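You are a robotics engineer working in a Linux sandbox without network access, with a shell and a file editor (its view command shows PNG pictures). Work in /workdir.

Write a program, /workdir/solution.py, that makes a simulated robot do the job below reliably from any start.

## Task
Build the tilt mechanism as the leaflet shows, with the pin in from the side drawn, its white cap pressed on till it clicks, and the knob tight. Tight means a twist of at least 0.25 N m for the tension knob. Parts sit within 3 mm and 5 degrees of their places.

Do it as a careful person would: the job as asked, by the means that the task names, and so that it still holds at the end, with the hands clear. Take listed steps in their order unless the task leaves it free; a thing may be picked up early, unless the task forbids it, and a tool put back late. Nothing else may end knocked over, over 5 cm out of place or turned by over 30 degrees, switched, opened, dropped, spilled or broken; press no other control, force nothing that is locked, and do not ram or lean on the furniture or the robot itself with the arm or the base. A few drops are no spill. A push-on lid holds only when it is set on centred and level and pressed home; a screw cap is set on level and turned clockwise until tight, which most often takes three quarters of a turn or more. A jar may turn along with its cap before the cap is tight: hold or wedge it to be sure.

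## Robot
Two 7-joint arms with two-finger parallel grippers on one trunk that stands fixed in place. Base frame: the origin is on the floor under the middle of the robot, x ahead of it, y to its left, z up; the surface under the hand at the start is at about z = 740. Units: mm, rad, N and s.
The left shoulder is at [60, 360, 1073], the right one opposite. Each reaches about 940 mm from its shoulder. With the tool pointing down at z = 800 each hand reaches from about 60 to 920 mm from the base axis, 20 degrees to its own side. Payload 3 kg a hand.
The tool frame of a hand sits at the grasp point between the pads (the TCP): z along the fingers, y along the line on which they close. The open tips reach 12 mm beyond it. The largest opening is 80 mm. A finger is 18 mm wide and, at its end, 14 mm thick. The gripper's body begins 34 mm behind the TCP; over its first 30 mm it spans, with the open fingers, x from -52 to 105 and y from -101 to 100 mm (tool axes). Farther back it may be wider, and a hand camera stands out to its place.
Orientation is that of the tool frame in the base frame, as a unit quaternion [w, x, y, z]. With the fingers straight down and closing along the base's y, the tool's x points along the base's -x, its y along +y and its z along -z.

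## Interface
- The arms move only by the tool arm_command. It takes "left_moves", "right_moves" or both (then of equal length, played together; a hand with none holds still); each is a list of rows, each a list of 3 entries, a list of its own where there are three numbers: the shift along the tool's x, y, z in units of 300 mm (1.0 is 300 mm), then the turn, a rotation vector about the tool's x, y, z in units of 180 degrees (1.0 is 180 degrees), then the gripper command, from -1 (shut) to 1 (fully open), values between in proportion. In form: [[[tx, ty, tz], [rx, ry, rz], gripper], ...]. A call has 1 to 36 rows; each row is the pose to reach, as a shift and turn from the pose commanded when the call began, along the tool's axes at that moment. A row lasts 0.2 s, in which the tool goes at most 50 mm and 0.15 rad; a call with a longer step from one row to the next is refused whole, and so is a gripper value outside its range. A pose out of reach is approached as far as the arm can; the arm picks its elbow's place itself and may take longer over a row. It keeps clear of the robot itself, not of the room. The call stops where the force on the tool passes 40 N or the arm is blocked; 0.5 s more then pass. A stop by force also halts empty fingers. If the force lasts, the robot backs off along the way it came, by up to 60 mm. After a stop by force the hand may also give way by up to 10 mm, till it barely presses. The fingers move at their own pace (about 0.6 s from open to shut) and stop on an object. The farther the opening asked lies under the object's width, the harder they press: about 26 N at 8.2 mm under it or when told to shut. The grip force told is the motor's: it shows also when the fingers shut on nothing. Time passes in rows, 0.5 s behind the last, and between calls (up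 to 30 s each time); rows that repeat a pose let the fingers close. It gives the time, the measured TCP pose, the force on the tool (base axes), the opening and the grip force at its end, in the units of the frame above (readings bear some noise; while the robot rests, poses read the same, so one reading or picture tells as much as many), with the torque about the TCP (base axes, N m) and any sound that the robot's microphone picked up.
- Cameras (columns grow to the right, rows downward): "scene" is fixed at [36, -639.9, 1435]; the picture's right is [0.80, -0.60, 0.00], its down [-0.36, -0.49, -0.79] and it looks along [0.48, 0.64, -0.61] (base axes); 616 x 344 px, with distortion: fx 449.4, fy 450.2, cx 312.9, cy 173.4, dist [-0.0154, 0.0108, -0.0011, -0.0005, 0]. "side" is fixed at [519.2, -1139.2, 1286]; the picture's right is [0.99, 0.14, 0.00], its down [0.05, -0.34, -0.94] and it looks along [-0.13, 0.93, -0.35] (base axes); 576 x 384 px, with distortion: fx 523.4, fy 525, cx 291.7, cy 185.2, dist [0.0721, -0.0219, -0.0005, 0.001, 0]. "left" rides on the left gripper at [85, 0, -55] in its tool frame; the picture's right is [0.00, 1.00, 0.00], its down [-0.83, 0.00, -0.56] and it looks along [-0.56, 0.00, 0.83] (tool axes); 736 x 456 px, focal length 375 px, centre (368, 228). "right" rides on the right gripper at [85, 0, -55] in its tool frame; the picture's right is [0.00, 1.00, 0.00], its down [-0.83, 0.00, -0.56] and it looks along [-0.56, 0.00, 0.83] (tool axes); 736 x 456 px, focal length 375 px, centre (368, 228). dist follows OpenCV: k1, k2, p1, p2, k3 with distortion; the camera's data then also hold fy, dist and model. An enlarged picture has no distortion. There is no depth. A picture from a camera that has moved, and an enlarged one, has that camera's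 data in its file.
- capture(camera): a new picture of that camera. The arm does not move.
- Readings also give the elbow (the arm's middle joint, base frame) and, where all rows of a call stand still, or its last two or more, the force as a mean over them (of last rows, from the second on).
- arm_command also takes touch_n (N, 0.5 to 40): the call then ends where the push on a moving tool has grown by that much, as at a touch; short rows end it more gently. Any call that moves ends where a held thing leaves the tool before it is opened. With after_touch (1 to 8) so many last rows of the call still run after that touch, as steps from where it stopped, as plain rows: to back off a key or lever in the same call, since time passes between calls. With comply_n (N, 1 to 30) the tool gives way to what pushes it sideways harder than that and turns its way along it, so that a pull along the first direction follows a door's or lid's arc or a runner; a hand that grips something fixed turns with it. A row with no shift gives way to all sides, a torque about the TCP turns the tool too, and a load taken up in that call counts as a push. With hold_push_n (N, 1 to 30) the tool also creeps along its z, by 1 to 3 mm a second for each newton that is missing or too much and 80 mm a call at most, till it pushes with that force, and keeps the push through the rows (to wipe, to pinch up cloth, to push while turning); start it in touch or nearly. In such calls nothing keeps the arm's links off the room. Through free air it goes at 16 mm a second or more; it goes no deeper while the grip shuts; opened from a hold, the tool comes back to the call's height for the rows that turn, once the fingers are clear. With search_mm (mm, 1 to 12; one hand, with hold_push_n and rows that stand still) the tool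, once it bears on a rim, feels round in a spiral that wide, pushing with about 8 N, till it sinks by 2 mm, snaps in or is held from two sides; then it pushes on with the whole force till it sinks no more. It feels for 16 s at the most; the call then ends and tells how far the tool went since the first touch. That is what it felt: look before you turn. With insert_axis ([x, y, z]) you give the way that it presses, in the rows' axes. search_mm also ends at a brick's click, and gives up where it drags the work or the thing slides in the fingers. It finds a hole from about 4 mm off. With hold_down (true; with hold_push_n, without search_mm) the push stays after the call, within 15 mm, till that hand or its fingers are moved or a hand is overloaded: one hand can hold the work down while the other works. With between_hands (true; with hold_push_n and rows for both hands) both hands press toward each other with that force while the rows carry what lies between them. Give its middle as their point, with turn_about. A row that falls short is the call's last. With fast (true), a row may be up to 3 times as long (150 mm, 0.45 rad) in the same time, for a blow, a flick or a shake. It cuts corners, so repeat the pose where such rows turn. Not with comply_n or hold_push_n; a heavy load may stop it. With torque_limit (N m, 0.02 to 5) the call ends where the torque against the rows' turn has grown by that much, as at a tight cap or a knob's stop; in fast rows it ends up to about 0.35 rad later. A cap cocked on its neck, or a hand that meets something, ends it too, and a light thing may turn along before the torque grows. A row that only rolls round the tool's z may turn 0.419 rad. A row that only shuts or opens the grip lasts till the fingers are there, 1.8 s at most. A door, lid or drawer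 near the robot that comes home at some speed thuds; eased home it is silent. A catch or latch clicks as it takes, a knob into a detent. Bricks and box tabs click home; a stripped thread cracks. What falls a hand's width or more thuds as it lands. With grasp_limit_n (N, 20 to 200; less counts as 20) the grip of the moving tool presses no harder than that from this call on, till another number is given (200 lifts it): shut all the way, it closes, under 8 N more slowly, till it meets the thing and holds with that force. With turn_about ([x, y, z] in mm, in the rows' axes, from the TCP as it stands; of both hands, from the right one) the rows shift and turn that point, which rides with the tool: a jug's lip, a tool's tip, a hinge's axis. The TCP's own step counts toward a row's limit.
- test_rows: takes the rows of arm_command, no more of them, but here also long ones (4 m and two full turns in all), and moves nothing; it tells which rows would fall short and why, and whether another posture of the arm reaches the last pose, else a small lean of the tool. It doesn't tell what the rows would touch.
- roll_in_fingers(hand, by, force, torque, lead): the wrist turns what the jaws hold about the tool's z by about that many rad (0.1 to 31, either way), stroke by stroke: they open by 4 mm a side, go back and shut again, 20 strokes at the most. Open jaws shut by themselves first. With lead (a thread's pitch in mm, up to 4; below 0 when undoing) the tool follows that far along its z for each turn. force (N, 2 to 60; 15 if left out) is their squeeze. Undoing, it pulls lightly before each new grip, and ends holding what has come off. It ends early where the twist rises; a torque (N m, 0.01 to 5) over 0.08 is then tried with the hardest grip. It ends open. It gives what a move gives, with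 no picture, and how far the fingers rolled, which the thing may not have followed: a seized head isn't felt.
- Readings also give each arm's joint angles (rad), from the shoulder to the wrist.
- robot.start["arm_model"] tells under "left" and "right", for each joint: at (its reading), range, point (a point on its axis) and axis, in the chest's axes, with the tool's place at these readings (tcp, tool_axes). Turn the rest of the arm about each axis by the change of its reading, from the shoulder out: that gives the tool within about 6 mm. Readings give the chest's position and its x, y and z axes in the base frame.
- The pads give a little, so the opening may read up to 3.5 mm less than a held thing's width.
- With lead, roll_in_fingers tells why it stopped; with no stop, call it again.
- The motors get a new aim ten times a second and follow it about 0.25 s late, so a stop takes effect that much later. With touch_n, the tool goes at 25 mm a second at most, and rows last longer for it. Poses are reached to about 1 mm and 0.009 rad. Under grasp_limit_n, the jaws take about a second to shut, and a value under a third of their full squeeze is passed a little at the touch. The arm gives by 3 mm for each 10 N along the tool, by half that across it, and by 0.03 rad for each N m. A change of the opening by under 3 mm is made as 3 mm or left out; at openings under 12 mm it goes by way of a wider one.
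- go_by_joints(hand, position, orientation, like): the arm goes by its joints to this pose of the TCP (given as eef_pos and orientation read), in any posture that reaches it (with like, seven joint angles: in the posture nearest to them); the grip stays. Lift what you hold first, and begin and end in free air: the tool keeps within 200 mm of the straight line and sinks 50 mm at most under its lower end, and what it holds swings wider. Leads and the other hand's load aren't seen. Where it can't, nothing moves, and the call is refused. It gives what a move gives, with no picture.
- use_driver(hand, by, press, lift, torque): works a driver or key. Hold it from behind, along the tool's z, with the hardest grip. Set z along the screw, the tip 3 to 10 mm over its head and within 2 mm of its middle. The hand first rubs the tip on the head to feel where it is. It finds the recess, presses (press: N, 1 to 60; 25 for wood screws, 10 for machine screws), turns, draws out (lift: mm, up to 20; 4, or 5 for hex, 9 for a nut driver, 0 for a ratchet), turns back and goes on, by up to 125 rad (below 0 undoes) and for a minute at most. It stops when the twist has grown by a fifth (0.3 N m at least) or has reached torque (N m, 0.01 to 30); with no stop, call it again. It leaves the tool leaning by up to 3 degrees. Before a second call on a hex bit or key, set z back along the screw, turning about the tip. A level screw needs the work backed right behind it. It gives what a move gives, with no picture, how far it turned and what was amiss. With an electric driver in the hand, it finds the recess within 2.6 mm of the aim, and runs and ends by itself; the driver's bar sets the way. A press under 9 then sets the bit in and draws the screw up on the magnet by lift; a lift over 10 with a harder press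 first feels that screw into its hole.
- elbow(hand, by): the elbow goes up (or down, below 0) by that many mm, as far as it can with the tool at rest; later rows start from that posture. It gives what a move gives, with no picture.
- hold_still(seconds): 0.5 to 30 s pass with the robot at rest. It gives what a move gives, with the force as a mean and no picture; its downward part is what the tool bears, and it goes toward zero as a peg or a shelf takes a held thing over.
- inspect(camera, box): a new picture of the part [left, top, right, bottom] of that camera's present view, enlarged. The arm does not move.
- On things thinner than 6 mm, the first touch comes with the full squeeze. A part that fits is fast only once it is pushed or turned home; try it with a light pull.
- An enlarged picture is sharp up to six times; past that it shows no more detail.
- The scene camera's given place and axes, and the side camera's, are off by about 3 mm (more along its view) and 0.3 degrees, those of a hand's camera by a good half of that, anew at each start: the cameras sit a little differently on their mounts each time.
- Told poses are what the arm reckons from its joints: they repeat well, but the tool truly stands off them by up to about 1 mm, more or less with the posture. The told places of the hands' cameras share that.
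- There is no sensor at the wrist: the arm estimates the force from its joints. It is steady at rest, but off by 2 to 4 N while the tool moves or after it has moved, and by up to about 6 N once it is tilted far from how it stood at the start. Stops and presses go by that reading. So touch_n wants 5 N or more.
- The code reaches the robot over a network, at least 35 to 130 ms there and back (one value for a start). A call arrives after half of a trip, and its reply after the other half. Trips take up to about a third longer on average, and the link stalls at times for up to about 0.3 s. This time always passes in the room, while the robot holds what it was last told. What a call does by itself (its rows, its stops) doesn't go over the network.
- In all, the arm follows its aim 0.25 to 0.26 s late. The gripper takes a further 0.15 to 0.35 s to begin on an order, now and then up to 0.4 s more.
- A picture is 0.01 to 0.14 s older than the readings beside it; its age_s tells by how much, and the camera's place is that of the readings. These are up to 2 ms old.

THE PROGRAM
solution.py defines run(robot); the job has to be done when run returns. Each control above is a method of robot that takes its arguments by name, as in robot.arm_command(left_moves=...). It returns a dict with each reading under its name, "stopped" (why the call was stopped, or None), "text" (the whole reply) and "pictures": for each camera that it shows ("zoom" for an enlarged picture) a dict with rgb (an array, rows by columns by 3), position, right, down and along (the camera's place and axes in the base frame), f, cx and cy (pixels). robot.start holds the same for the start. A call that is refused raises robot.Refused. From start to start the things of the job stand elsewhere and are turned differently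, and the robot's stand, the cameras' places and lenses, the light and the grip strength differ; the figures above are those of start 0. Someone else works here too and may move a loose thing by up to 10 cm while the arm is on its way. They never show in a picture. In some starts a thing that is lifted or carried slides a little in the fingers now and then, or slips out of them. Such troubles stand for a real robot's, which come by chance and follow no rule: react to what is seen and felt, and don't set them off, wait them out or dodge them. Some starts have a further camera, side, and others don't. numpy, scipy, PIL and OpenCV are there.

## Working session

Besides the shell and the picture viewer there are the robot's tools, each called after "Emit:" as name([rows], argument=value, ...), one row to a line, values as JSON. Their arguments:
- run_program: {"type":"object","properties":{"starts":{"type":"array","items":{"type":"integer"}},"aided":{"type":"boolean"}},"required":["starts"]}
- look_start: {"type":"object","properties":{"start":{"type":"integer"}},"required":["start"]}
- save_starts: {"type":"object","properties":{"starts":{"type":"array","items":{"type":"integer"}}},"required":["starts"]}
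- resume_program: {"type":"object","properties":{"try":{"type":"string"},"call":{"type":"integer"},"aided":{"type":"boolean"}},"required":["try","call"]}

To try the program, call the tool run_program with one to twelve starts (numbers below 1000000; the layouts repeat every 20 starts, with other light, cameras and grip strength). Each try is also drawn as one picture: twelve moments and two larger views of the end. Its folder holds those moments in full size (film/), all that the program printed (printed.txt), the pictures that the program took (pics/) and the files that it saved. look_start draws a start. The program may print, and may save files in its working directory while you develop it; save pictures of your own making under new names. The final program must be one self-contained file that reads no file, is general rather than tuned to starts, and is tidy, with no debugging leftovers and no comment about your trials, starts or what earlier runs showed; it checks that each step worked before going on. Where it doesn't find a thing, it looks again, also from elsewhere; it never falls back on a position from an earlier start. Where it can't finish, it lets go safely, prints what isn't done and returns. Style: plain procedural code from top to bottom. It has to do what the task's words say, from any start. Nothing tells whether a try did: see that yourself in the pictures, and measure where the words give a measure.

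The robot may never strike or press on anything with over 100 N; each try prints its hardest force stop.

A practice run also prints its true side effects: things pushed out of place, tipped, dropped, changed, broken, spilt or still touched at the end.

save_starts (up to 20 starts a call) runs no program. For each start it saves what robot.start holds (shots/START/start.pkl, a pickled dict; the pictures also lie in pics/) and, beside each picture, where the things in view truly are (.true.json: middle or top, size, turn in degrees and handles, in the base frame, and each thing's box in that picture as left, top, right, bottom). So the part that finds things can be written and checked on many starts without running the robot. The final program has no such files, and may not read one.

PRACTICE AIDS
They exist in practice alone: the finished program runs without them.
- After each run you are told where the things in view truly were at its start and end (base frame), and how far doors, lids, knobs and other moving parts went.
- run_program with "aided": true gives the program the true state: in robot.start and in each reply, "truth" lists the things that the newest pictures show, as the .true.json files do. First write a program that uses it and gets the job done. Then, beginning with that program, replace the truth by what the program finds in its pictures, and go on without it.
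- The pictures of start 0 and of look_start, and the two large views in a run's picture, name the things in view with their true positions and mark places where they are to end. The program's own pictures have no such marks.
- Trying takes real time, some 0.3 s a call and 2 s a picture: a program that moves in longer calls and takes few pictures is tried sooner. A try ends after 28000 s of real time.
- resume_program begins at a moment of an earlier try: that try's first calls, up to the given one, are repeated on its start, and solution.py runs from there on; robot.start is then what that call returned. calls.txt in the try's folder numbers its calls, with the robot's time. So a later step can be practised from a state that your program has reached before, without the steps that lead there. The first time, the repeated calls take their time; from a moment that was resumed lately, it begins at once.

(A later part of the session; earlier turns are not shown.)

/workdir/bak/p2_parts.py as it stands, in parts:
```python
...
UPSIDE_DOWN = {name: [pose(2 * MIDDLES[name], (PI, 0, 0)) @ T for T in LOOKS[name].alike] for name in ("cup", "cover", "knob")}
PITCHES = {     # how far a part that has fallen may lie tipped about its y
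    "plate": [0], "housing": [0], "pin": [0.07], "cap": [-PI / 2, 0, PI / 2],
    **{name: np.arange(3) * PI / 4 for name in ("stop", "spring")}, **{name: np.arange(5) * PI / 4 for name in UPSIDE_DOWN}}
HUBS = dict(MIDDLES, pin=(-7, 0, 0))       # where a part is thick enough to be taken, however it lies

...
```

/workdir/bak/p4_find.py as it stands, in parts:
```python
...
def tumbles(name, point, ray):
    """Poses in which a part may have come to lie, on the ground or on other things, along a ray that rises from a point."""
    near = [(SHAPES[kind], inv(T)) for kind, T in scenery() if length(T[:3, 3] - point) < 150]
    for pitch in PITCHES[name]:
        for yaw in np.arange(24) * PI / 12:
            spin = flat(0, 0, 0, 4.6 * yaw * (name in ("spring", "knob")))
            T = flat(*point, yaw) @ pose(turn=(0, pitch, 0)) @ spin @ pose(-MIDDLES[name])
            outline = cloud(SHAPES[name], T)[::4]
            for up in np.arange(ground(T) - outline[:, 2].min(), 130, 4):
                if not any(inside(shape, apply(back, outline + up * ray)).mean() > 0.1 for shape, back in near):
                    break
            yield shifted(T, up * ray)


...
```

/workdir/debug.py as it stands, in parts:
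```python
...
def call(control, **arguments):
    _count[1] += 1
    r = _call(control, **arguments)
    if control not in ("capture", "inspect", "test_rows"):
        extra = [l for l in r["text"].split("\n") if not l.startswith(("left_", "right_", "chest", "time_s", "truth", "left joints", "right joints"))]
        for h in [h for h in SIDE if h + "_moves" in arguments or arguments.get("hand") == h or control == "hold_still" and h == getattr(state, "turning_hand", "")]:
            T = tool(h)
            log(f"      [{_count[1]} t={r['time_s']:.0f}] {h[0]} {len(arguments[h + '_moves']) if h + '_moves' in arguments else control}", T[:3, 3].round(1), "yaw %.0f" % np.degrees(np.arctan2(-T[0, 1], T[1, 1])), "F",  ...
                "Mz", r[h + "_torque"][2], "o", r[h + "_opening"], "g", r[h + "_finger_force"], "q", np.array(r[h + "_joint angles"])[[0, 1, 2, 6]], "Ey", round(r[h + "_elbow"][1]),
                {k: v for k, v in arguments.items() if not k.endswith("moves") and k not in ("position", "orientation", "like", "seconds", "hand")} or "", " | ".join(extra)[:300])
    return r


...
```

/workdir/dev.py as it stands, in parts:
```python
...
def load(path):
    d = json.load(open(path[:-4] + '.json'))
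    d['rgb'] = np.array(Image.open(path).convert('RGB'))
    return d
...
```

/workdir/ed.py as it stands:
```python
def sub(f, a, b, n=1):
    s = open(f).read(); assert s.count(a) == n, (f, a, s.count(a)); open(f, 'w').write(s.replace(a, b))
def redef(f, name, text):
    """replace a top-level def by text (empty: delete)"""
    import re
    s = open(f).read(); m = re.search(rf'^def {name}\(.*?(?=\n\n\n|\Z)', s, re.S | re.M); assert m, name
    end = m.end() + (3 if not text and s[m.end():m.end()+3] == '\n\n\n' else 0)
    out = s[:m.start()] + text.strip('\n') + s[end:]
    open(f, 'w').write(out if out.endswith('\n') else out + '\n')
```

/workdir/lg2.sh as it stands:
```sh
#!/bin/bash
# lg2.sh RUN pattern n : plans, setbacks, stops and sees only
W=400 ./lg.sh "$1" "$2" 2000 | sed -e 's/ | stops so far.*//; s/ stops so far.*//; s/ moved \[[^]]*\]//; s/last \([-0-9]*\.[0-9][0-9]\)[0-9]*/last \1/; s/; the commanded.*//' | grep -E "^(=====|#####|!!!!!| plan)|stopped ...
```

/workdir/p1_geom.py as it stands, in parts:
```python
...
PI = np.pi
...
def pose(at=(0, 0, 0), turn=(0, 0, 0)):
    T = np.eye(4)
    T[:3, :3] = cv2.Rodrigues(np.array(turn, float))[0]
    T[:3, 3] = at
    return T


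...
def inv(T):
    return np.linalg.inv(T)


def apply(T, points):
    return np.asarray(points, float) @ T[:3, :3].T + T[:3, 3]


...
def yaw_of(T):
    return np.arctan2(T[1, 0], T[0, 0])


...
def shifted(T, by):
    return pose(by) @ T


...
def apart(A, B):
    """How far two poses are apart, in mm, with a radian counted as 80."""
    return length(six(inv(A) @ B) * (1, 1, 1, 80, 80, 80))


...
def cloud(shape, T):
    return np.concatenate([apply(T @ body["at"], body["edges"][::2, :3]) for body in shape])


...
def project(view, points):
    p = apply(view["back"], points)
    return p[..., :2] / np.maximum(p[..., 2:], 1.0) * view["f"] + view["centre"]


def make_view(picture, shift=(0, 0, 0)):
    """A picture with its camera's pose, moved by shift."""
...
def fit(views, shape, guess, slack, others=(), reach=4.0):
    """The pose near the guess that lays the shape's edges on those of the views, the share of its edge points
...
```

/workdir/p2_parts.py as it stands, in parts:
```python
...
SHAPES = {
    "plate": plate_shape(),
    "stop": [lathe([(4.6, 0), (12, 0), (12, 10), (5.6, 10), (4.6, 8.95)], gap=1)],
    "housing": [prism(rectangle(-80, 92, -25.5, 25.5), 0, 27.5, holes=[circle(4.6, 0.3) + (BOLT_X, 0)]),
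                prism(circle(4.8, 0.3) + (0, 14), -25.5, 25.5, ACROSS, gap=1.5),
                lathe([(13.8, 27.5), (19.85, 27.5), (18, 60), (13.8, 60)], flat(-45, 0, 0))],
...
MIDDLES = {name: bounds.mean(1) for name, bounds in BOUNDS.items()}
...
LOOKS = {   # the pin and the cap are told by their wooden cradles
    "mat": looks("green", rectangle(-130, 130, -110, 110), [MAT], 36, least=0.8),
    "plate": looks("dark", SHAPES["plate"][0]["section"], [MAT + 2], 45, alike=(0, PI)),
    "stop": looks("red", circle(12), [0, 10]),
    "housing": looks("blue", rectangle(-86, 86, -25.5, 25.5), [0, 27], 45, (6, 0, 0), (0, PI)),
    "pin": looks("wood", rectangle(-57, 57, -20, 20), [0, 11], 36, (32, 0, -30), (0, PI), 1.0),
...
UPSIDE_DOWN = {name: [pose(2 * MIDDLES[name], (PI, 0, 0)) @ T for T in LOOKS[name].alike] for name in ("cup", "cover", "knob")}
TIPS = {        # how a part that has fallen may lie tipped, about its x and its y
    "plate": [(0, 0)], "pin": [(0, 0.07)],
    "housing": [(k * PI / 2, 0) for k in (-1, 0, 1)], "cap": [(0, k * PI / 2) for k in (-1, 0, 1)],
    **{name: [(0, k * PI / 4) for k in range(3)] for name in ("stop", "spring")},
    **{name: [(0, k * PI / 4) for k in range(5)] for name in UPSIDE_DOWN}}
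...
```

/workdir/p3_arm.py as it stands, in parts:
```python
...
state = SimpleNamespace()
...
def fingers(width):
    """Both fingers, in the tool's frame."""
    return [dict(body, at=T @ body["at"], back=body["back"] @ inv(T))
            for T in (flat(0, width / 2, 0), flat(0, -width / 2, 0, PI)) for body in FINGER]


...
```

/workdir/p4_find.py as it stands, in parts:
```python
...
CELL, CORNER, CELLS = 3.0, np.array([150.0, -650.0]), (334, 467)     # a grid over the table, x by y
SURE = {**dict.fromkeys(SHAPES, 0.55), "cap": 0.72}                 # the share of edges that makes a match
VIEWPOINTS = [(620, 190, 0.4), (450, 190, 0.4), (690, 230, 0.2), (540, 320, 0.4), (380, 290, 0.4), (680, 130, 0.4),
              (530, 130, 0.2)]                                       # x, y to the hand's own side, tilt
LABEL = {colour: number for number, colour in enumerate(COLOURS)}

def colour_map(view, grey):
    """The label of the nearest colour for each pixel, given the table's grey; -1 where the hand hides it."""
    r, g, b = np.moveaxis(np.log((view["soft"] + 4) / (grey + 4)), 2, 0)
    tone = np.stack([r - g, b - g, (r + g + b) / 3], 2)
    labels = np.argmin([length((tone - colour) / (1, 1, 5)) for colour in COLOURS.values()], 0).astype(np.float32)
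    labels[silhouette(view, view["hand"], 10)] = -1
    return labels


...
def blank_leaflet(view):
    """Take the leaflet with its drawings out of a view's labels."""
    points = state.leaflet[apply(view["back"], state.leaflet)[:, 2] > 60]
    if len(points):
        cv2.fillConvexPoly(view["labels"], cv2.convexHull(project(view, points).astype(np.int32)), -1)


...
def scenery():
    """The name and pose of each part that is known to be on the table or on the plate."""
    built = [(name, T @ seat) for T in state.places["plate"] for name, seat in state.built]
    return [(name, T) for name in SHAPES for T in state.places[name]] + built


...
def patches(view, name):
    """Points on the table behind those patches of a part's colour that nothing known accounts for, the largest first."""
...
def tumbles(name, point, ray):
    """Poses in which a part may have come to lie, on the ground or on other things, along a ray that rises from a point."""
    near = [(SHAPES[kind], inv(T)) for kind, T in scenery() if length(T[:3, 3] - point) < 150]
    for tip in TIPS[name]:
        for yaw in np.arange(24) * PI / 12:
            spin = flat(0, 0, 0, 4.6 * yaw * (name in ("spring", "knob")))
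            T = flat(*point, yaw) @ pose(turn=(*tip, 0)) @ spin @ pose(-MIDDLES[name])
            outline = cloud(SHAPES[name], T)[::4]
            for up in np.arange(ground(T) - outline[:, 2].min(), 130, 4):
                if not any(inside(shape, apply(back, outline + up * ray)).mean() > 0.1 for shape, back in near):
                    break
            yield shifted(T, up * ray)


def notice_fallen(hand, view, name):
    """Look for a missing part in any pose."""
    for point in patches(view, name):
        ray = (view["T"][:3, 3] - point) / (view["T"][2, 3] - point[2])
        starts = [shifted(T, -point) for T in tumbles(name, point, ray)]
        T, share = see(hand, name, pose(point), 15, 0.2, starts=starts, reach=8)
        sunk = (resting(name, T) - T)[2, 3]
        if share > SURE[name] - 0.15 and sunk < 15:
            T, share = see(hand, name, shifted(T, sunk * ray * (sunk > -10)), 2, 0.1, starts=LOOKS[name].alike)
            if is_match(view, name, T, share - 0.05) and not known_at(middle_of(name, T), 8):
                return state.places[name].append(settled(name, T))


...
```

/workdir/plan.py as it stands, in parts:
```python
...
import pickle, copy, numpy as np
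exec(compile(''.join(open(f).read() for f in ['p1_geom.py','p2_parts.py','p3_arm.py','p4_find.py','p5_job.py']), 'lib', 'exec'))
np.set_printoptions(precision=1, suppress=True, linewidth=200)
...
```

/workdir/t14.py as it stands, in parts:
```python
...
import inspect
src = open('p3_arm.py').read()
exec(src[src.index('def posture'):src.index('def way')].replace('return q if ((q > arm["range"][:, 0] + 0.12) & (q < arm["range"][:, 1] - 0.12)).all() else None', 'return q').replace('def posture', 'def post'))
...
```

View /tmp/m.jpg

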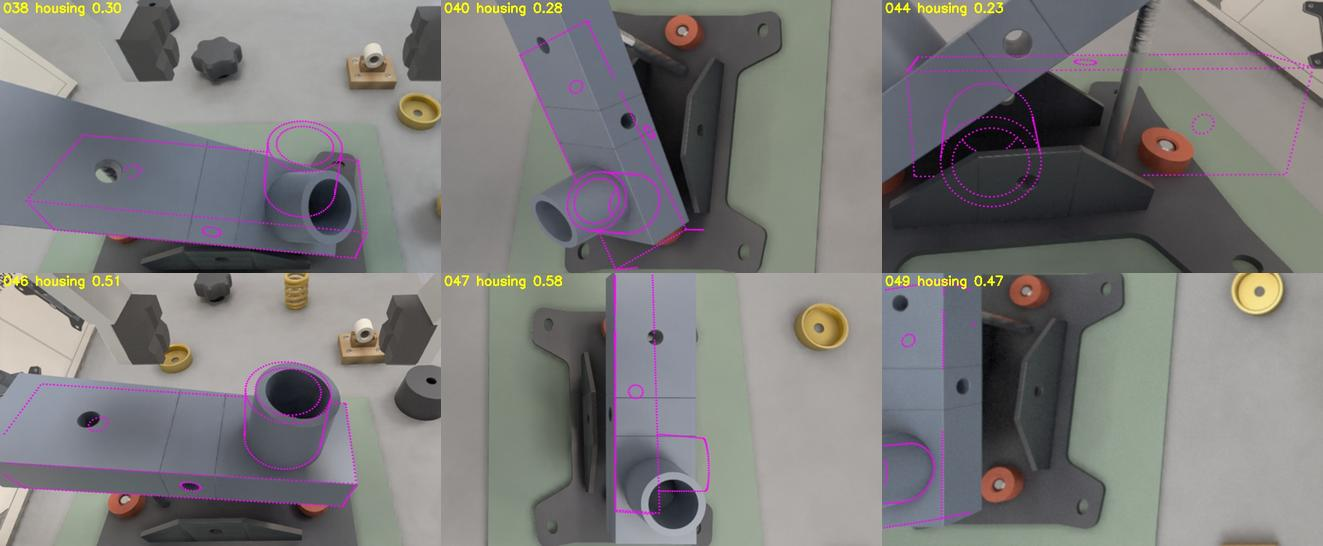

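```bash
cd /workdir
python - <<'E'
from ed import *
f='p2_parts.py'
s=open(f).read()
a=s.index('TIPS = {'); b=s.index('HUBS =')
s=s[:a]+'''PITCHES = {     # how far a part that has fallen may lie tipped about its y
    "plate": [0], "pin": [0.07], "cap": [-PI / 2, 0, PI / 2], "stop": np.arange(3) * PI / 4,
    "spring": np.arange(3) * PI / 4, **dict.fromkeys(UPSIDE_DOWN, np.arange(5) * PI / 4)}
'''+s[b:]
open(f,'w').write(s)
f='p4_find.py'
sub(f, "for tip in TIPS[name]:", "for pitch in PITCHES[name]:")
sub(f, "pose(turn=(*tip, 0)) @ spin", "pose(turn=(0, pitch, 0)) @ spin")
sub(f, '''SURE = {**dict.fromkeys(SHAPES, 0.55), "cap": 0.72}                 # the share of edges that makes a match
''', '')
sub(f, "def colour_map(", '''def sure(name):
    """The share of edges that makes a match; more for the plain cap, once its cradle may be empty."""
    return 0.72 if name == "cap" and name in state.cradles else 0.55


def colour_map(''')
import re
for f in ('p4_find.py', 'p5_job.py'):
    s = open(f).read(); open(f, 'w').write(re.sub(r'SURE\[([^]]*)\]', r'sure(\1)', s))
f='p4_find.py'
sub(f, "def notice_fallen(", '''def covering(view, name, point, ray):
    """Poses along a ray that rises from a point, turned any way, whose silhouettes best cover the part's colour."""
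    weights = np.where(view["labels"] == LABEL[LOOKS[name].colour], 1.0, -1.0 * (view["labels"] >= 0))[::3, ::3]
    bodies = [cloud([body], pose(-MIDDLES[name])) for body in SHAPES[name]]
    random = np.random.default_rng(0)

    def scored(T):
        mask = np.zeros(weights.shape, np.uint8)
        for points in bodies:
            cv2.fillConvexPoly(mask, cv2.convexHull(np.int32(project(view, apply(T, points)) * 16 / 3)), 1, shift=4)
        return weights[mask > 0].sum(), T
    best = [scored(pose(point + random.uniform(15, 110) * ray, turn)) for turn in Rotation.random(3000, 0).as_rotvec()]
    for count, tries, spread in ((500, 8, 10), (150, 25, 6), (50, 60, 3), (24, 80, 1.5)):
        best = sorted(best, key=lambda entry: -entry[0])[:count]
        for k in list(range(count)) * tries:
            step = random.normal(size=7) * spread
            other = scored(shifted(best[k][1], step[:3] + 2 * step[3] * ray) @ pose(turn=step[4:] / 60))
            best[k] = max(best[k], other, key=lambda entry: entry[0])
    return [T @ pose(-MIDDLES[name]) for _, T in best]


def notice_fallen(''')
sub(f, "for T in tumbles(name, point, ray)]", "for T in rough]")
sub(f, "        starts = [shifted(T, -point)", '''        rough = covering(view, name, point, ray) if name == "housing" else tumbles(name, point, ray)
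        starts = [shifted(T, -point)''')
E
ls runs/029_start45/pics | grep -v json | sed -n '60,90p' | tr '\n' ' '; cat runs/029_start45/pics/$(ls runs/029_start45/pics | grep left.json | tail -1); grep -n "def load" -A12 dev.py
```

```text
158_left.png 159_zoom.png 160_zoom.png 161_right.png 165_zoom.png 166_right.png 167_zoom.png 171_left.png 172_zoom.png 173_right.png 175_zoom.png 176_zoom.png 180_left.png 181_zoom.png 182_right.png 183_zoom.png 187_left.png 188_zoom.png 189_zoom.png 190_zoom.png 191_right.png 192_zoom.png 193_zoom.png 197_left.png 198_zoom.png 199_zoom.png 200_zoom.png 201_right.png 203_zoom.png 204_zoom.png 207_left.png {"position": [459.1, 130.6, 1132.4], "right": [0.0046, 1.0, 0.0014], "down": [0.9223, -0.0048, 0.3864], "along": [0.3864, -0.0004, -0.9223], "f": 374.8, "cx": 368.0, "cy": 228.0, "age_s": 0.035}3:def load(path):
4-    d = json.load(open(path[:-4] + '.json'))
5-    d['rgb'] = np.array(Image.open(path).convert('RGB'))
6-    return d
7-def proj(pic, P):
8-    d = np.asarray(P, float) - np.array(pic['position'])
9-    z = d @ np.array(pic['along'])
10-    return np.stack([pic['cx'] + pic['f'] * (d @ np.array(pic['right'])) / z, pic['cy'] + pic['f'] * (d @ np.array(pic['down'])) / z], -1)
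11-def ortho(pic, o, a, b, ra, rb, s, grid=10, gamma=0.6):
12-    """plane through o with axes a (right) and b (up)"""
13-    A, B = np.meshgrid(np.arange(ra[0], ra[1], 1 / s), np.arange(rb[1], rb[0], -1 / s))
14-    uv = proj(pic, np.array(o) + A[..., None] * np.array(a) + B[..., None] * np.array(b)).astype(np.float32) - 0.5
15-    im = cv2.remap(pic['rgb'], uv[..., 0], uv[..., 1], cv2.INTER_CUBIC)
```

```bash
cd /workdir && cat > t20.py <<'E'
import glob, json, pickle, time, sys
from PIL import Image
exec(compile(''.join(open(f).read() for f in ['p1_geom.py','p2_parts.py','p3_arm.py','p4_find.py','p5_job.py']), 'lib', 'exec'))
np.set_printoptions(precision=2, suppress=True, linewidth=200)
for run in ('028_start43', '029_start45', '029_start49'):
    st = sorted(glob.glob(f'runs/{run}/state_*.pkl'), key=lambda s: int(s.split('_')[-1][:-4]))[4]
    vars(state).update(pickle.load(open(st, 'rb'))); state.places['housing'] = []
    files = sorted(glob.glob(f'runs/{run}/pics/*_left.png') + glob.glob(f'runs/{run}/pics/*_right.png'))[-14:]
    print(run)
    for fn in files[:8]:
        d = json.load(open(fn[:-4] + '.json')); d['rgb'] = np.array(Image.open(fn).convert('RGB')); hand = fn.split('_')[-1][:-4]
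        cam = state.cameras[hand]; Tt = make_view(d)['T'] @ inv(cam.mount)
        view = make_view(d, Tt[:3, :3] @ cam.shift); view['hand'] = [(fingers(80), Tt)]
        view['labels'] = colour_map(view, state.grey[hand]); blank_leaflet(view)
        for point in patches(view, 'housing'):
            t0 = time.time(); ray = (view["T"][:3, 3] - point) / (view["T"][2, 3] - point[2])
            rough = covering(view, 'housing', point, ray); t1 = time.time()
            others = [(SHAPES[k], T) for k, T in scenery()]
            ms = [fit([view], SHAPES['housing'], T, [15]*3+[.2]*3, others, 8) for T in rough]
            k = max(range(len(ms)), key=lambda k: ms[k][1]**3*ms[k][2]); T, s, n = ms[k]
            print(' ', fn[-13:], point[:2], 'k', k, '%.2f/%d' % (s, n), apply(T, MIDDLES['housing']), 'up', T[2,:3], 'yaw %.0f' % np.degrees(yaw_of(T)), 'good', sum(apart(m[0], T) < 6 for m in ms), '%.1fs' % (t1-t0))
E
python t20.py
```

```text
028_start43
  /424_left.png [577.17 122.89] k 15 0.99/537 [587.41 141.73 768.41] up [-0.02 -0.99 -0.14] yaw 16 good 18 1.8s
  426_right.png [586.97 157.38] k 0 0.90/403 [586.17 143.71 768.54] up [-0.02 -0.99 -0.11] yaw 16 good 1 1.8s
  /430_left.png [614.23 129.02] k 12 0.94/579 [589.12 141.61 766.47] up [-0.01 -0.99 -0.14] yaw 16 good 8 1.9s
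  432_right.png [599.28 156.91] k 10 0.88/469 [581.34 134.09 775.97] up [-0.06 -0.99 -0.15] yaw 17 good 2 1.8s
  438_right.png [ 943.32 -374.98] k 5 0.58/426 [1098.34 -489.1   565.86] up [0.41 0.32 0.85] yaw 112 good 1 1.9s
  /442_left.png [585.69 122.95] k 3 0.73/456 [588.31  83.38 634.31] up [ 0.47 -0.73 -0.5 ] yaw 34 good 1 1.9s
029_start45
  /569_left.png [652.7   20.35] k 6 0.95/605 [632.09  22.74 831.06] up [0.55 0.52 0.65] yaw -4 good 8 1.9s
  572_right.png [677.63 105.73] k 9 0.92/599 [633.49  20.23 829.23] up [0.56 0.52 0.65] yaw -4 good 2 2.0s
  572_right.png [ 961.29 -394.05] k 15 0.61/407 [1002.22 -384.42  719.76] up [ 0.56 -0.3   0.77] yaw -177 good 1 1.9s
  /579_left.png [740.98 -11.33] k 11 0.95/200 [628.57  36.6  833.78] up [-0.91 -0.22 -0.35] yaw -163 good 1 1.9s
  /584_left.png [636.41 -24.17] k 2 0.94/465 [631.01  20.24 831.36] up [0.55 0.51 0.65] yaw -4 good 11 2.0s
  588_right.png [644.62  94.76] k 7 0.99/252 [648.27  40.24 808.93] up [ 0.56 -0.54 -0.63] yaw -4 good 2 2.0s
  588_right.png [ 977.91 -374.7 ] k 18 0.60/376 [ 925.15 -391.51  782.57] up [-0.71  0.18  0.68] yaw 10 good 1 2.0s
  /594_left.png [678.52 -48.69] k 13 0.96/524 [631.74  20.29 831.09] up [0.55 0.52 0.65] yaw -4 good 14 2.1s
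  598_right.png [655.32  83.27] k 0 0.97/247 [616.47   0.93 844.77] up [ 0.16  0.57 -0.8 ] yaw -149 good 1 2.0s
029_start49
  /653_left.png [605.38  61.49] k 0 0.91/602 [589.75  91.97 847.7 ] up [ 0.2  -0.01  0.98] yaw 0 good 3 1.9s
  656_right.png [598.07 170.27] k 6 0.89/331 [587.86  92.92 848.84] up [ 0.2  -0.01  0.98] yaw -0 good 2 2.0s
  656_right.png [ 896.04 -350.59] k 13 0.49/401 [ 917.52 -353.27  729.05] up [-0.63  0.32  0.71] yaw 24 good 1 2.0s
  /663_left.png [644.32  60.82] k 13 0.90/567 [590.43  91.58 846.7 ] up [ 0.19 -0.01  0.98] yaw 0 good 2 2.1s
  667_right.png [614.53 180.61] k 3 0.86/472 [588.22  93.7  848.32] up [ 0.19 -0.02  0.98] yaw 0 good 4 2.1s
  /671_left.png [621.34  45.02] k 17 0.98/276 [590.2   91.82 846.43] up [ 0.21 -0.01  0.98] yaw 0 good 1 2.1s
  673_right.png [ 903.46 -358.51] k 17 0.57/501 [ 929.03 -329.81  722.18] up [ 0.74 -0.26  0.62] yaw -174 good 1 2.0s
  /676_left.png [619.51  18.17] k 0 0.92/570 [589.8   91.63 847.58] up [ 0.2  -0.02  0.98] yaw 0 good 4 2.0s
```

```bash
cd /workdir && ls && wc -l p*.py debug.py inject.py && cat build.sh && cat inject.txt
```

```text
__pycache__
bak
body.py
build.sh
debug.py
dev.py
ed.py
exp.py
exp_drop.py
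inject.py
inject.txt
layouts.pkl
lg.sh
lg2.sh
lib.py
mklayouts.py
mkresume.sh
models0.py
montage.py
off.py
p1_geom.py
p2_parts.py
p3_arm.py
p4_find.py
p5_job.py
pics
plan.py
resume.py
runs
shots
show_truth.py
solution.py
start0
t1.py
t10.py
t11.py
t12.py
t13.py
t14.py
t15.py
t16.py
t16b.py
t17.py
t18.py
t19.py
t2.py
t20.py
t3.py
t4.py
t5.py
t6.py
t7.py
t8.py
t9.py
  287 p1_geom.py
  132 p2_parts.py
  188 p3_arm.py
  324 p4_find.py
  613 p5_job.py
    7 plan.py
   69 debug.py
   44 inject.py
 1664 total
#!/bin/bash
cd /workdir; cat p1_geom.py p2_parts.py p3_arm.py p4_find.py p5_job.py "$@" > solution.py; python -m py_compile solution.py && python -m pyflakes solution.py 2>/dev/null; wc -l solution.py
```

```bash
cd /workdir && cat p1_geom.py p2_parts.py
```

```text
import re
from contextlib import suppress
from types import SimpleNamespace

import cv2
import numpy as np
from scipy.spatial import cKDTree
from scipy.spatial.transform import Rotation

PI = np.pi


# ---------------------------------------------------------------- poses (4 x 4, mm and rad)

def pose(at=(0, 0, 0), turn=(0, 0, 0)):
    T = np.eye(4)
    T[:3, :3] = cv2.Rodrigues(np.array(turn, float))[0]
    T[:3, 3] = at
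    return T


def flat(x, y, z, yaw=0.0):
    return pose((x, y, z), (0, 0, yaw))


def inv(T):
    return np.linalg.inv(T)


def apply(T, points):
    return np.asarray(points, float) @ T[:3, :3].T + T[:3, 3]


def six(T):
    """Shift and rotation vector of a pose."""
    return np.r_[T[:3, 3], Rotation.from_matrix(T[:3, :3]).as_rotvec()]


def yaw_of(T):
    return np.arctan2(T[1, 0], T[0, 0])


def level(T):
    return flat(*T[:3, 3], yaw_of(T))


def shifted(T, by):
    return pose(by) @ T


def at_height(T, z):
    return shifted(T, (0, 0, z - T[2, 3]))


def down(at, yaw=0.0, tilt=0.0):
    """A tool pose with the fingers down and the camera looking toward yaw; tilt raises the camera."""
    return flat(*at, yaw) @ pose(turn=(0, tilt, 0)) @ pose(turn=(0, PI, 0))


def apart(A, B):
    """How far two poses are apart, in mm, with a radian counted as 80."""
    return length(six(inv(A) @ B) * (1, 1, 1, 80, 80, 80))


def wrap(angle):
    return (angle + PI) % (2 * PI) - PI


def length(v):
    return np.linalg.norm(v, axis=-1)


# ---------------------------------------------------------------- shapes

def circle(r, gap=1.5):
    a = np.linspace(0, 2 * PI, max(16, int(2 * PI * r / gap)), endpoint=False)
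    return r * np.c_[np.cos(a), np.sin(a)]


def rectangle(x0, x1, y0, y1):
    return [(x0, y0), (x1, y0), (x1, y1), (x0, y1)]


def rounded(corners, r):
    """A polygon with its corners rounded off."""
    corners, out = np.array(corners, float), []
    for a, b, c in zip(np.roll(corners, 1, 0), corners, np.roll(corners, -1, 0)):
        u, v = (a - b) / length(a - b), (c - b) / length(c - b)
        cut = r / np.tan(np.arccos(u @ v) / 2)
        out += [b + cut * ((1 - t) ** 2 * u + t ** 2 * v) for t in np.linspace(0, 1, 7)]
    return np.array(out)


def trace(line, z, gap):
    """Evenly spaced points, each with its direction, along a closed line at height z."""
    line = np.r_[line, line[:1]]
    run = np.r_[0, np.cumsum(length(np.diff(line, axis=0)))]
    s = np.linspace(0, run[-1], max(16, int(run[-1] / gap)), endpoint=False) + gap / 2
    a, b = (np.c_[np.interp(t, run, line[:, 0]), np.interp(t, run, line[:, 1]), t * 0 + z] for t in (s, s + 0.01))
    return np.c_[a, (b - a) / np.maximum(length(b - a), 1e-9)[:, None]]


def solid(section, heights, edges, at):
    """A body for hiding tests: its section as a bitmap of 8 cells to the mm, a little shrunk."""
    low = section.min(0) - 1
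    cells = np.zeros(((section.max(0) + 1 - low) * 8).astype(int)[::-1], np.uint8)
    cv2.fillPoly(cells, [np.round((section - low) * 8 * 16).astype(np.int32)], 1, shift=4)
    return dict(cells=cv2.erode(cells, np.ones((5, 5))), low=low, heights=heights, section=section,
                edges=np.concatenate(edges), at=at, back=inv(at))


def prism(outline, z0, z1, at=np.eye(4), gap=2.0, holes=(), scales=(1, 1)):
    outline = np.array(outline, float)
    edges = [trace(line * scale, z, gap) for line in (outline, *holes) for z, scale in zip((z0, z1), scales)]
    if len(outline) <= 8:
        edges += [[[x, y, z, 0, 0, 1]] for x, y in outline for z in np.arange(z0 + gap / 2, z1, gap)]
    return solid(outline * min(scales), (z0, z1), edges, at)


def lathe(profile, at=np.eye(4), gap=1.5):
    """A turned body; the profile (radius, height) runs counterclockwise from its underside."""
    profile = np.array(profile, float)
    edges = [trace(circle(r, 0.3), z, gap) for r, z in profile if r > 0]
    body = solid(profile, None, edges, at)
    if profile[0, 0] == 0:
        body = solid(np.r_[profile, profile[::-1] * (-1, 1)], None, edges, at)
    return dict(body, profile=profile, gap=gap)


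def coil(radius, wire, turns, heights):
    """A spring, whose wire is at these heights after these turns; a thin tube stands in for hiding tests."""
    t = np.arange(0, turns[-1], 0.02)
    line = np.c_[radius * np.cos(2 * PI * t), radius * np.sin(2 * PI * t), np.interp(t, turns, heights)]
    along = np.gradient(line, axis=0)
    rows = np.c_[line, along / length(along)[:, None]]
    tube = rectangle(radius - wire / 2, radius + wire / 2, heights[0], heights[-1] - 1)
    return dict(solid(np.array(tube), None, [rows], np.eye(4)), wire=wire)


def outline_rows(body, eye):
    """The points and directions of a body's edges, and of the lines where it curves out of the eye's sight."""
    rows, side, away = [body["edges"]], np.arctan2(eye[1], eye[0]), length(eye[:2])
    if body["heights"]:
        return rows[0]
    if "wire" in body:
        out = np.cross(rows[0][:, 3:], eye - rows[0][:, :3])
        out = np.c_[out * body["wire"] / length(out)[:, None], out * 0]
        return np.r_[rows[0] + out, rows[0] - out]
    for (r0, z0), (r1, z1) in zip(body["profile"], body["profile"][1:]):
        if z1 - z0 < 2 or min(r0, r1) == 0:
            continue
        cosine = (r0 + (r1 - r0) / (z1 - z0) * (eye[2] - z0)) / max(away, 1e-6)
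        if abs(cosine) < 1:
            t = np.arange(body["gap"] / 2, z1 - z0, body["gap"])[:, None] / (z1 - z0)
            for a in (side + np.arccos(cosine), side - np.arccos(cosine)):
                p, q = (np.array([r * np.cos(a), r * np.sin(a), z]) for r, z in ((r0, z0), (r1, z1)))
                rows.append(np.c_[p + t * (q - p), np.tile((q - p) / length(q - p), (len(t), 1))])
    return np.concatenate(rows)


def cloud(shape, T):
    return np.concatenate([apply(T @ body["at"], body["edges"][::2, :3]) for body in shape])


def inside(shape, points):
    """Which of the points, given in the shape's frame, lie within it."""
    hit = np.zeros(len(points), bool)
    for body in shape:
        p = apply(body["back"], points)
        if body["heights"]:
            near = np.flatnonzero((p[:, 2] > body["heights"][0] + 0.15) & (p[:, 2] < body["heights"][1] - 0.15))
            q = p[near, :2]
        else:
            near, q = np.arange(len(p)), np.c_[np.hypot(p[:, 0], p[:, 1]), p[:, 2]]
        q = (q - body["low"]) * 8 + 0.5
        rows, cols = body["cells"].shape
        ok = (q[:, 0] > 0) & (q[:, 1] > 0) & (q[:, 0] < cols) & (q[:, 1] < rows)
        hit[near[ok]] |= body["cells"][q[ok, 1].astype(int), q[ok, 0].astype(int)] > 0
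    return hit


# ---------------------------------------------------------------- fitting a shape to pictures

def project(view, points):
    p = apply(view["back"], points)
    return p[..., :2] / np.maximum(p[..., 2:], 1.0) * view["f"] + view["centre"]


def make_view(picture, shift=(0, 0, 0)):
    """A picture with its camera's pose, moved by shift."""
    T = np.eye(4)
    T[:3, :3] = Rotation.from_matrix(np.array([picture[k] for k in ("right", "down", "along")]).T).as_matrix()
    T[:3, 3] = np.add(picture["position"], shift)
    rgb = np.asarray(picture["rgb"], np.float32)
    return dict(T=T, back=inv(T), f=picture["f"], centre=np.array([picture["cx"], picture["cy"]]) - 0.5,
                size=np.array(rgb.shape[1::-1]), soft=cv2.GaussianBlur(rgb, (0, 0), 0.8), hand=[])


def silhouette(view, things, margin):
    """The pixels of a view that these shapes, each with its pose, cover, and so many pixels round them."""
    mask = np.zeros(view["size"][::-1], np.uint8)
    for shape, T in things:
        for body in shape:
            line = cv2.convexHull(project(view, cloud([body], T)).astype(np.int32))
            if body["heights"] and np.ptp(body["heights"]) < 4:
                face = np.insert(body["section"], 2, body["heights"][1], axis=1)
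                line = project(view, apply(T @ body["at"], face)).astype(np.int32)
            cv2.polylines(cv2.fillPoly(mask, [line], 1), [line], True, 1, 2 * margin)
    return mask > 0


def visible_edges(view, shape, T, others=()):
    """The edge points of a shape at pose T that the view shows, in the shape's frame."""
    eye, rows = apply(inv(T), view["T"][:3, 3]), []
    for body in shape:
        e = outline_rows(body, apply(body["back"], eye))
        rows.append(np.c_[apply(body["at"], e[:, :3]), e[:, 3:] @ body["at"][:3, :3].T])
    rows = np.concatenate(rows)
    uv = project(view, apply(T, rows[:, :3]))
    rows = rows[((uv > 3) & (uv < view["size"] - 4)).all(1)]
    ray = (eye - rows[:, :3]) / length(eye - rows[:, :3])[:, None]
    seen = np.abs((ray * rows[:, 3:]).sum(1)) < 0.97
    steps = np.r_[0.5, 1:40:1.2, 40:150:2.5]
    for thing, at in [(shape, T), *others]:
        k = np.flatnonzero(seen)
        path = rows[k, None, :3] + steps[:, None] * ray[k, None]
        seen[k] = ~inside(thing, apply(inv(at) @ T, path.reshape(-1, 3))).reshape(len(k), len(steps)).any(1)
    for thing, at in view["hand"]:
        k = np.flatnonzero(seen)
        path = eye - np.minimum(np.arange(56, 220, 2.0), length(eye - rows[k, :3])[:, None])[..., None] * ray[k, None]
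        seen[k] = ~inside(thing, apply(inv(at) @ T, path.reshape(-1, 3))).reshape(path.shape[:2]).any(1)
    return rows[seen]


def measure_edges(view, rows, T, reach):
    """For each edge point: how the pose moves it across the edge, and the offsets (mm) and
    weights of the strongest edges that the picture has within reach of it."""
    points = apply(T, rows[:, :3])
    uv = project(view, points)
    along = project(view, apply(T, rows[:, :3] + 0.1 * rows[:, 3:])) - uv
    along /= length(along)[:, None]
    across = along[:, ::-1] * (1, -1)
    scale = view["f"] / apply(view["back"], points)[:, 2]
    moves = [project(view, apply(T @ pose(d[:3], d[3:]), rows[:, :3])) - uv for d in np.eye(6) * 1e-3]
    slope = np.stack([(m * across).sum(1) for m in moves], 1) * 1e3 / scale[:, None]
    s = np.arange(-int(reach * np.median(scale)) - 4, int(reach * np.median(scale)) + 5)
    line = uv[:, None] + s[:, None] * across[:, None]
    tone = sum(cv2.remap(view["soft"], (line + t * along[:, None]).astype(np.float32), None, cv2.INTER_LINEAR,
                         borderMode=cv2.BORDER_REPLICATE) for t in (-3, -1.5, 0, 1.5, 3)) / 5
    step = length(tone[:, 2:] - tone[:, :-2])
    a, b, c = step[:, :-2], step[:, 1:-1], step[:, 2:]
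    contrast = b / (tone[:, 2:-2].mean(2) + 30)
    peak = np.where((b >= a) & (b > c), contrast, 0)
    best = np.argsort(-peak, 1)[:, :5]
    offset = s[2:-2] + 0.5 * (c - a) / np.maximum(2 * b - a - c, 1e-6)
    offset, peak = np.take_along_axis(offset, best, 1), np.take_along_axis(peak, best, 1)
    noise = np.clip(3 * np.median(contrast), 0.03, 0.1)
    weight = peak ** 4 / (peak ** 4 + noise ** 4) * np.sqrt(peak / np.maximum(peak[:, :1], 1e-6))
    return slope, np.where(peak > 0, offset, 0) / scale[:, None], weight, np.maximum(0.1, 0.6 / scale)


def fit(views, shape, guess, slack, others=(), reach=4.0):
    """The pose near the guess that lays the shape's edges on those of the views, the share of its edge points
    found there, and their number. slack: how far the guess may be off, along and about the shape's axes."""
    T, slack, share = guess, np.maximum(slack, 1e-5), 0.0
    for stage, span in enumerate((reach, max(reach / 2.5, 1.2), 1.0)):
        found = [(view, visible_edges(view, shape, T, others)) for view in views]
        found = [measure_edges(view, rows, T, span) for view, rows in found if len(rows) > 10]
        if not found:
            return guess, 0.0, 0
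        slope, offset, weight, sharp = (np.concatenate(x) for x in zip(*found))
        off = six(inv(guess) @ T)
        spread = np.minimum(slack, span / 2 / np.maximum(np.abs(slope).max(0), 1e-6))
        tries = np.random.default_rng(stage).normal(size=(12 if stage == 0 else 3, 6)) * spread
        tries[0] = 0
        for blur in np.r_[np.geomspace(span / 3, 0.08, 12), 0, 0, 0]:
            width = np.maximum(blur, sharp)[:, None]
            miss = offset - (tries @ slope.T)[..., None]
            match = weight * np.exp(-0.5 * (miss / width) ** 2)
            pull = match / (match.sum(2, keepdims=True) + 0.1) / (4 * width ** 2)
            normal = np.einsum("kn,ni,nj->kij", pull.sum(2), slope, slope, optimize=True) + np.diag(slack ** -2.0)
            push = (pull * miss).sum(2) @ slope - (off + tries) / slack ** 2
            tries = tries + 1.3 * np.linalg.solve(normal, push[..., None])[..., 0]
        best = np.argmax(np.log(match.sum(2) + 0.1).sum(1) / 4 - 0.5 * (((off + tries) / slack) ** 2).sum(1))
        T = T @ pose(tries[best, :3], tries[best, 3:])
        share = ((np.abs(miss[best]) < 2.5 * width) & (weight > 0.3)).any(1).sum() / max(len(weight), 50)
    return T, float(share), len(weight)


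# ---------------------------------------------------------------- the parts and the hand

ACROSS = pose(turn=(PI / 2, 0, 0))      # a section drawn in x and z, extruded toward -y
ALONG = pose(turn=(0, PI / 2, 0))       # a turned body whose axis is x
TABLE, MAT = 740.0, 3.0
BOLT_X, BOLT_TOP, PEGS_X, PIVOT_Z, CHEEK_Y = 50.0, 96.0, (79.0, -66.0), 28.0, 30.0


def plate_shape():
    ear = np.array([(95, 40), (100, 68), (68, 72), (50, 40)], float)
    outline = rounded(np.r_[ear, ear[::-1] * (-1, 1), -ear, ear[::-1] * (1, -1)], 9.8)
    slots = [circle(4, 0.5) * (1.38, 1) + (x, y) for x in (-83, 83) for y in (-57, 57)]
    cheek = [(-56, 3.9), (56, 3.9), (56, 17.8), (20.1, 43.8), (-20.1, 43.8), (-56, 17.8)]
    bore = [circle(4.75, 0.3) + (0, PIVOT_Z)]
    posts = [lathe([(0, 3.9), (4, 3.9), (4, top - 1), (3, top), (0, top)], flat(x, 0, 0))
             for x, top in ((PEGS_X[0], 12.9), (PEGS_X[1], 12.9), (BOLT_X, BOLT_TOP))]
    return [prism(outline, 0, 3.9, gap=3, holes=slots), prism(cheek, 26.5, CHEEK_Y, ACROSS, holes=bore),
            prism(cheek, -CHEEK_Y, -26.5, ACROSS, holes=bore), *posts]


def knob_shape():
    a = np.linspace(0, 2 * PI, 120, endpoint=False)
    star = (24.3 + 2.67 * np.cos(6 * a))[:, None] * np.c_[np.cos(a), np.sin(a)]
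    return [prism(star, 11, 25, gap=1.5, scales=(0.968, 1)), prism(star, 25, 28, gap=1.5, scales=(1, 0.888)),
            lathe([(0, 0), (12.05, 0), (13.08, 11), (0, 11)])]


def finger_shape():
    """The finger on the tool's +y side, with its pad's face in y = 0."""
    face = [(-8.6, -5.4), (8.6, -5.4), (8.6, 9.5), (6.3, 11.8), (-6.3, 11.8), (-8.6, 9.5)]
    shank = [(8.4, -5.4), (14.4, -5.4), (25.4, -21.9), (25.4, -34), (16.9, -34), (16.9, -21.9)]
    return [prism(face, -9.5, 0, ACROSS, gap=1), prism(face, -14.4, -9.5, ACROSS, gap=1),
            prism(shank, -9.75, 9.75, flat(0, 0, 0, PI / 2) @ ACROSS, gap=1)]


FINGER = finger_shape()
SHAPES = {
    "plate": plate_shape(),
    "stop": [lathe([(4.6, 0), (12, 0), (12, 10), (5.6, 10), (4.6, 8.95)], gap=1)],
    "housing": [prism(rectangle(-80, 92, -25.5, 25.5), 0, 27.5, holes=[circle(4.6, 0.3) + (BOLT_X, 0)]),
                prism(circle(4.8, 0.3) + (0, 14), -25.5, 25.5, ACROSS, gap=1.5),
                lathe([(13.8, 27.5), (19.85, 27.5), (18, 60), (13.8, 60)], flat(-45, 0, 0))],
    "pin": [lathe([(0, -14), (8, -14), (9, -13), (9, 0), (4, 0), (4, 70.8), (2.8, 72), (0, 72)], ALONG, gap=1)],
    "cap": [lathe([(0, -17), (7.8, -17), (9, -15.8), (9, 0), (5.75, 0), (4.3, -1.45), (4.3, -11), (0, -11)], ALONG,
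                  gap=1)],
    "cup": [lathe([(4.5, 0), (20, 0), (20, 11), (17.95, 11), (16.75, 9.8), (16.75, 3), (4.5, 3)])],
    "spring": [coil(13.45, 2.45, (0, 0.8, 4.7, 5.5), (2.5, 4.6, 35.4, 37.5))],
    "cover": [lathe([(20, 0), (24.4, 0), (21.9, 27), (4.45, 27), (4.45, 25), (18, 25)])],
    "knob": knob_shape(),
}
CRADLES = {
    "pin": [prism(rectangle(-25, 89, -20, 20), -30, -19), prism(rectangle(5, 65, -9, 9), -19, -3)],
    "cap": [prism(rectangle(-28.5, 11.5, -24, 24), -29, -18), prism(rectangle(-15, -2, -13, 13), -18, -5)],
}
BOUNDS = {name: np.percentile(cloud(shape, np.eye(4)), (0, 100), axis=0).T for name, shape in SHAPES.items()}
MIDDLES = {name: bounds.mean(1) for name, bounds in BOUNDS.items()}

# Colours as log(red / green), log(blue / green) and log(brightness), against the bare table.
COLOURS = dict(table=(0, 0, 0), dark=(0.02, 0.06, -0.7), red=(0.77, -0.25, -0.3), blue=(-0.09, 0.17, -0.35),
               gold=(0.23, -0.7, -0.15), wood=(0.25, -0.33, -0.2), green=(-0.1, -0.1, -0.05), white=(0.04, -0.04, 0.5))


def looks(colour, outline, heights, yaws=1, middle=(0, 0, 0), alike=(0,), least=1.15):
    """How a thing shows from above: an outline of one colour between two heights, to be tried at so many yaws;
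    where that outline's middle is in the thing's frame; the turns that leave it much the same; the least score."""
    return SimpleNamespace(colour=colour, outline=np.array(outline, float), heights=heights, yaws=yaws, least=least,
                           middle=pose(middle), alike=[pose(middle, (0, 0, a)) @ inv(pose(middle)) for a in alike])


LOOKS = {   # the pin and the cap are told by their wooden cradles
    "mat": looks("green", rectangle(-130, 130, -110, 110), [MAT], 36, least=0.8),
    "plate": looks("dark", SHAPES["plate"][0]["section"], [MAT + 2], 45, alike=(0, PI)),
    "stop": looks("red", circle(12), [0, 10]),
    "housing": looks("blue", rectangle(-86, 86, -25.5, 25.5), [0, 27], 45, (6, 0, 0), (0, PI)),
    "pin": looks("wood", rectangle(-57, 57, -20, 20), [0, 11], 36, (32, 0, -30), (0, PI), 1.0),
    "cap": looks("wood", rectangle(-20, 20, -24, 24), [0, 11], 18, (-8.5, 0, -29), np.arange(4) * PI / 2, 0.95),
    "cup": looks("gold", circle(20), [0, 11]),
    "spring": looks("gold", circle(16), [2, 38], alike=np.arange(8) * PI / 4),
    "cover": looks("dark", circle(23), [0, 27]),
    "knob": looks("dark", circle(24), [12, 27], alike=np.arange(3) * PI / 9),
}
UPSIDE_DOWN = {name: [pose(2 * MIDDLES[name], (PI, 0, 0)) @ T for T in LOOKS[name].alike] for name in ("cup", "cover", "knob")}
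PITCHES = {     # how far a part that has fallen may lie tipped about its y
    "plate": [0], "pin": [0.07], "cap": [-PI / 2, 0, PI / 2], "stop": np.arange(3) * PI / 4,
    "spring": np.arange(3) * PI / 4, **dict.fromkeys(UPSIDE_DOWN, np.arange(5) * PI / 4)}
HUBS = dict(MIDDLES, pin=(-7, 0, 0), housing=(-45, 0, 47))      # where a part can be taken, however it lies


def handling(width, force, folds, grips, entry=0.0, drop=0.0):
    """How a part is held: its width, the squeeze, its symmetry about the upright, and tool poses in its frame,
    the best first; how far from its seat it first meets the others, and how far above the seat it is let go."""
    return SimpleNamespace(width=width, force=force, grips=grips, entry=entry, drop=drop,
                           folds=[flat(0, 0, 0, 2 * PI * k / folds) for k in range(folds)])


def leaning(height, tilts=(0, -0.15, -0.3)):
    return [down((0, 0, height), 0, tilt) for tilt in tilts]


PARTS = {
    "plate": handling(60, 200, 1, [down((-15, 0, 33)), down((3, 0, 33), PI)]),
    "stop": handling(24, 20, 24, leaning(15, (0, 0.18, -0.15, -0.3)), 9),
    "housing": handling(37, 200, 1, [down((-45, 0, 54), yaw) for yaw in (-PI / 2, PI / 2)], 82),
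    "pin": handling(18, 20, 1, [down((-14, 0, 4), 0, -0.33)], 72),
    "cap": handling(18, 20, 1, [down((-14.5, 0, 8.5), 0, -0.33)], 11.5),
    "cup": handling(40, 20, 24, leaning(15), 54.5, 9),
    "spring": handling(32, 20, 24, leaning(34), 51.5),
    "cover": handling(45, 20, 24, leaning(22), 35.3),
    "knob": handling(46, 20, 6, leaning(24), 2),
}
SEATS = {   # in the plate's frame, whose x points to the bolt's end
    "stops": [flat(x, 0, 4) for x in PEGS_X],
    "housing": flat(0, 0, 14),
    "pin": flat(0, CHEEK_Y, PIVOT_Z - 0.3, -PI / 2),
    "cap": flat(0, -CHEEK_Y - 0.5, PIVOT_Z - 0.7, PI / 2),
    "cup": flat(BOLT_X, 0, 41.5),
    "spring": flat(BOLT_X, 0, 44.5),
    "cover": flat(BOLT_X, 0, 60.7),
    "knob": flat(BOLT_X, 0, 94.6),
}
KNOB_HOME_Z, THREAD_PITCH = 87.7, 1.25


def hand_boxes(shut, wide):
    """Boxes (x, y and z ranges, in the tool's frame) round the hand, with the jaws between these openings."""
    a, b = shut / 2, wide / 2
    finger = np.array([(-8.6, 8.6, a, b + 14.4, -6, 12), (-10, 10, a + 8, b + 25.5, -34, -6)])
    body = [(-18, 18, -100, 100, -70, -34), (-27, 27, -100, 100, -100, -70), (-52, -28, -16, 16, -80, -44),
            (72, 108, -13, 13, -81, -49), (29, 84, -13, 13, -94, -74), (-55, 55, -55, 55, -260, -94)]
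    return np.r_[finger, finger[:, [0, 1, 3, 2, 4, 5]] * (1, 1, -1, -1, 1, 1), body]
```

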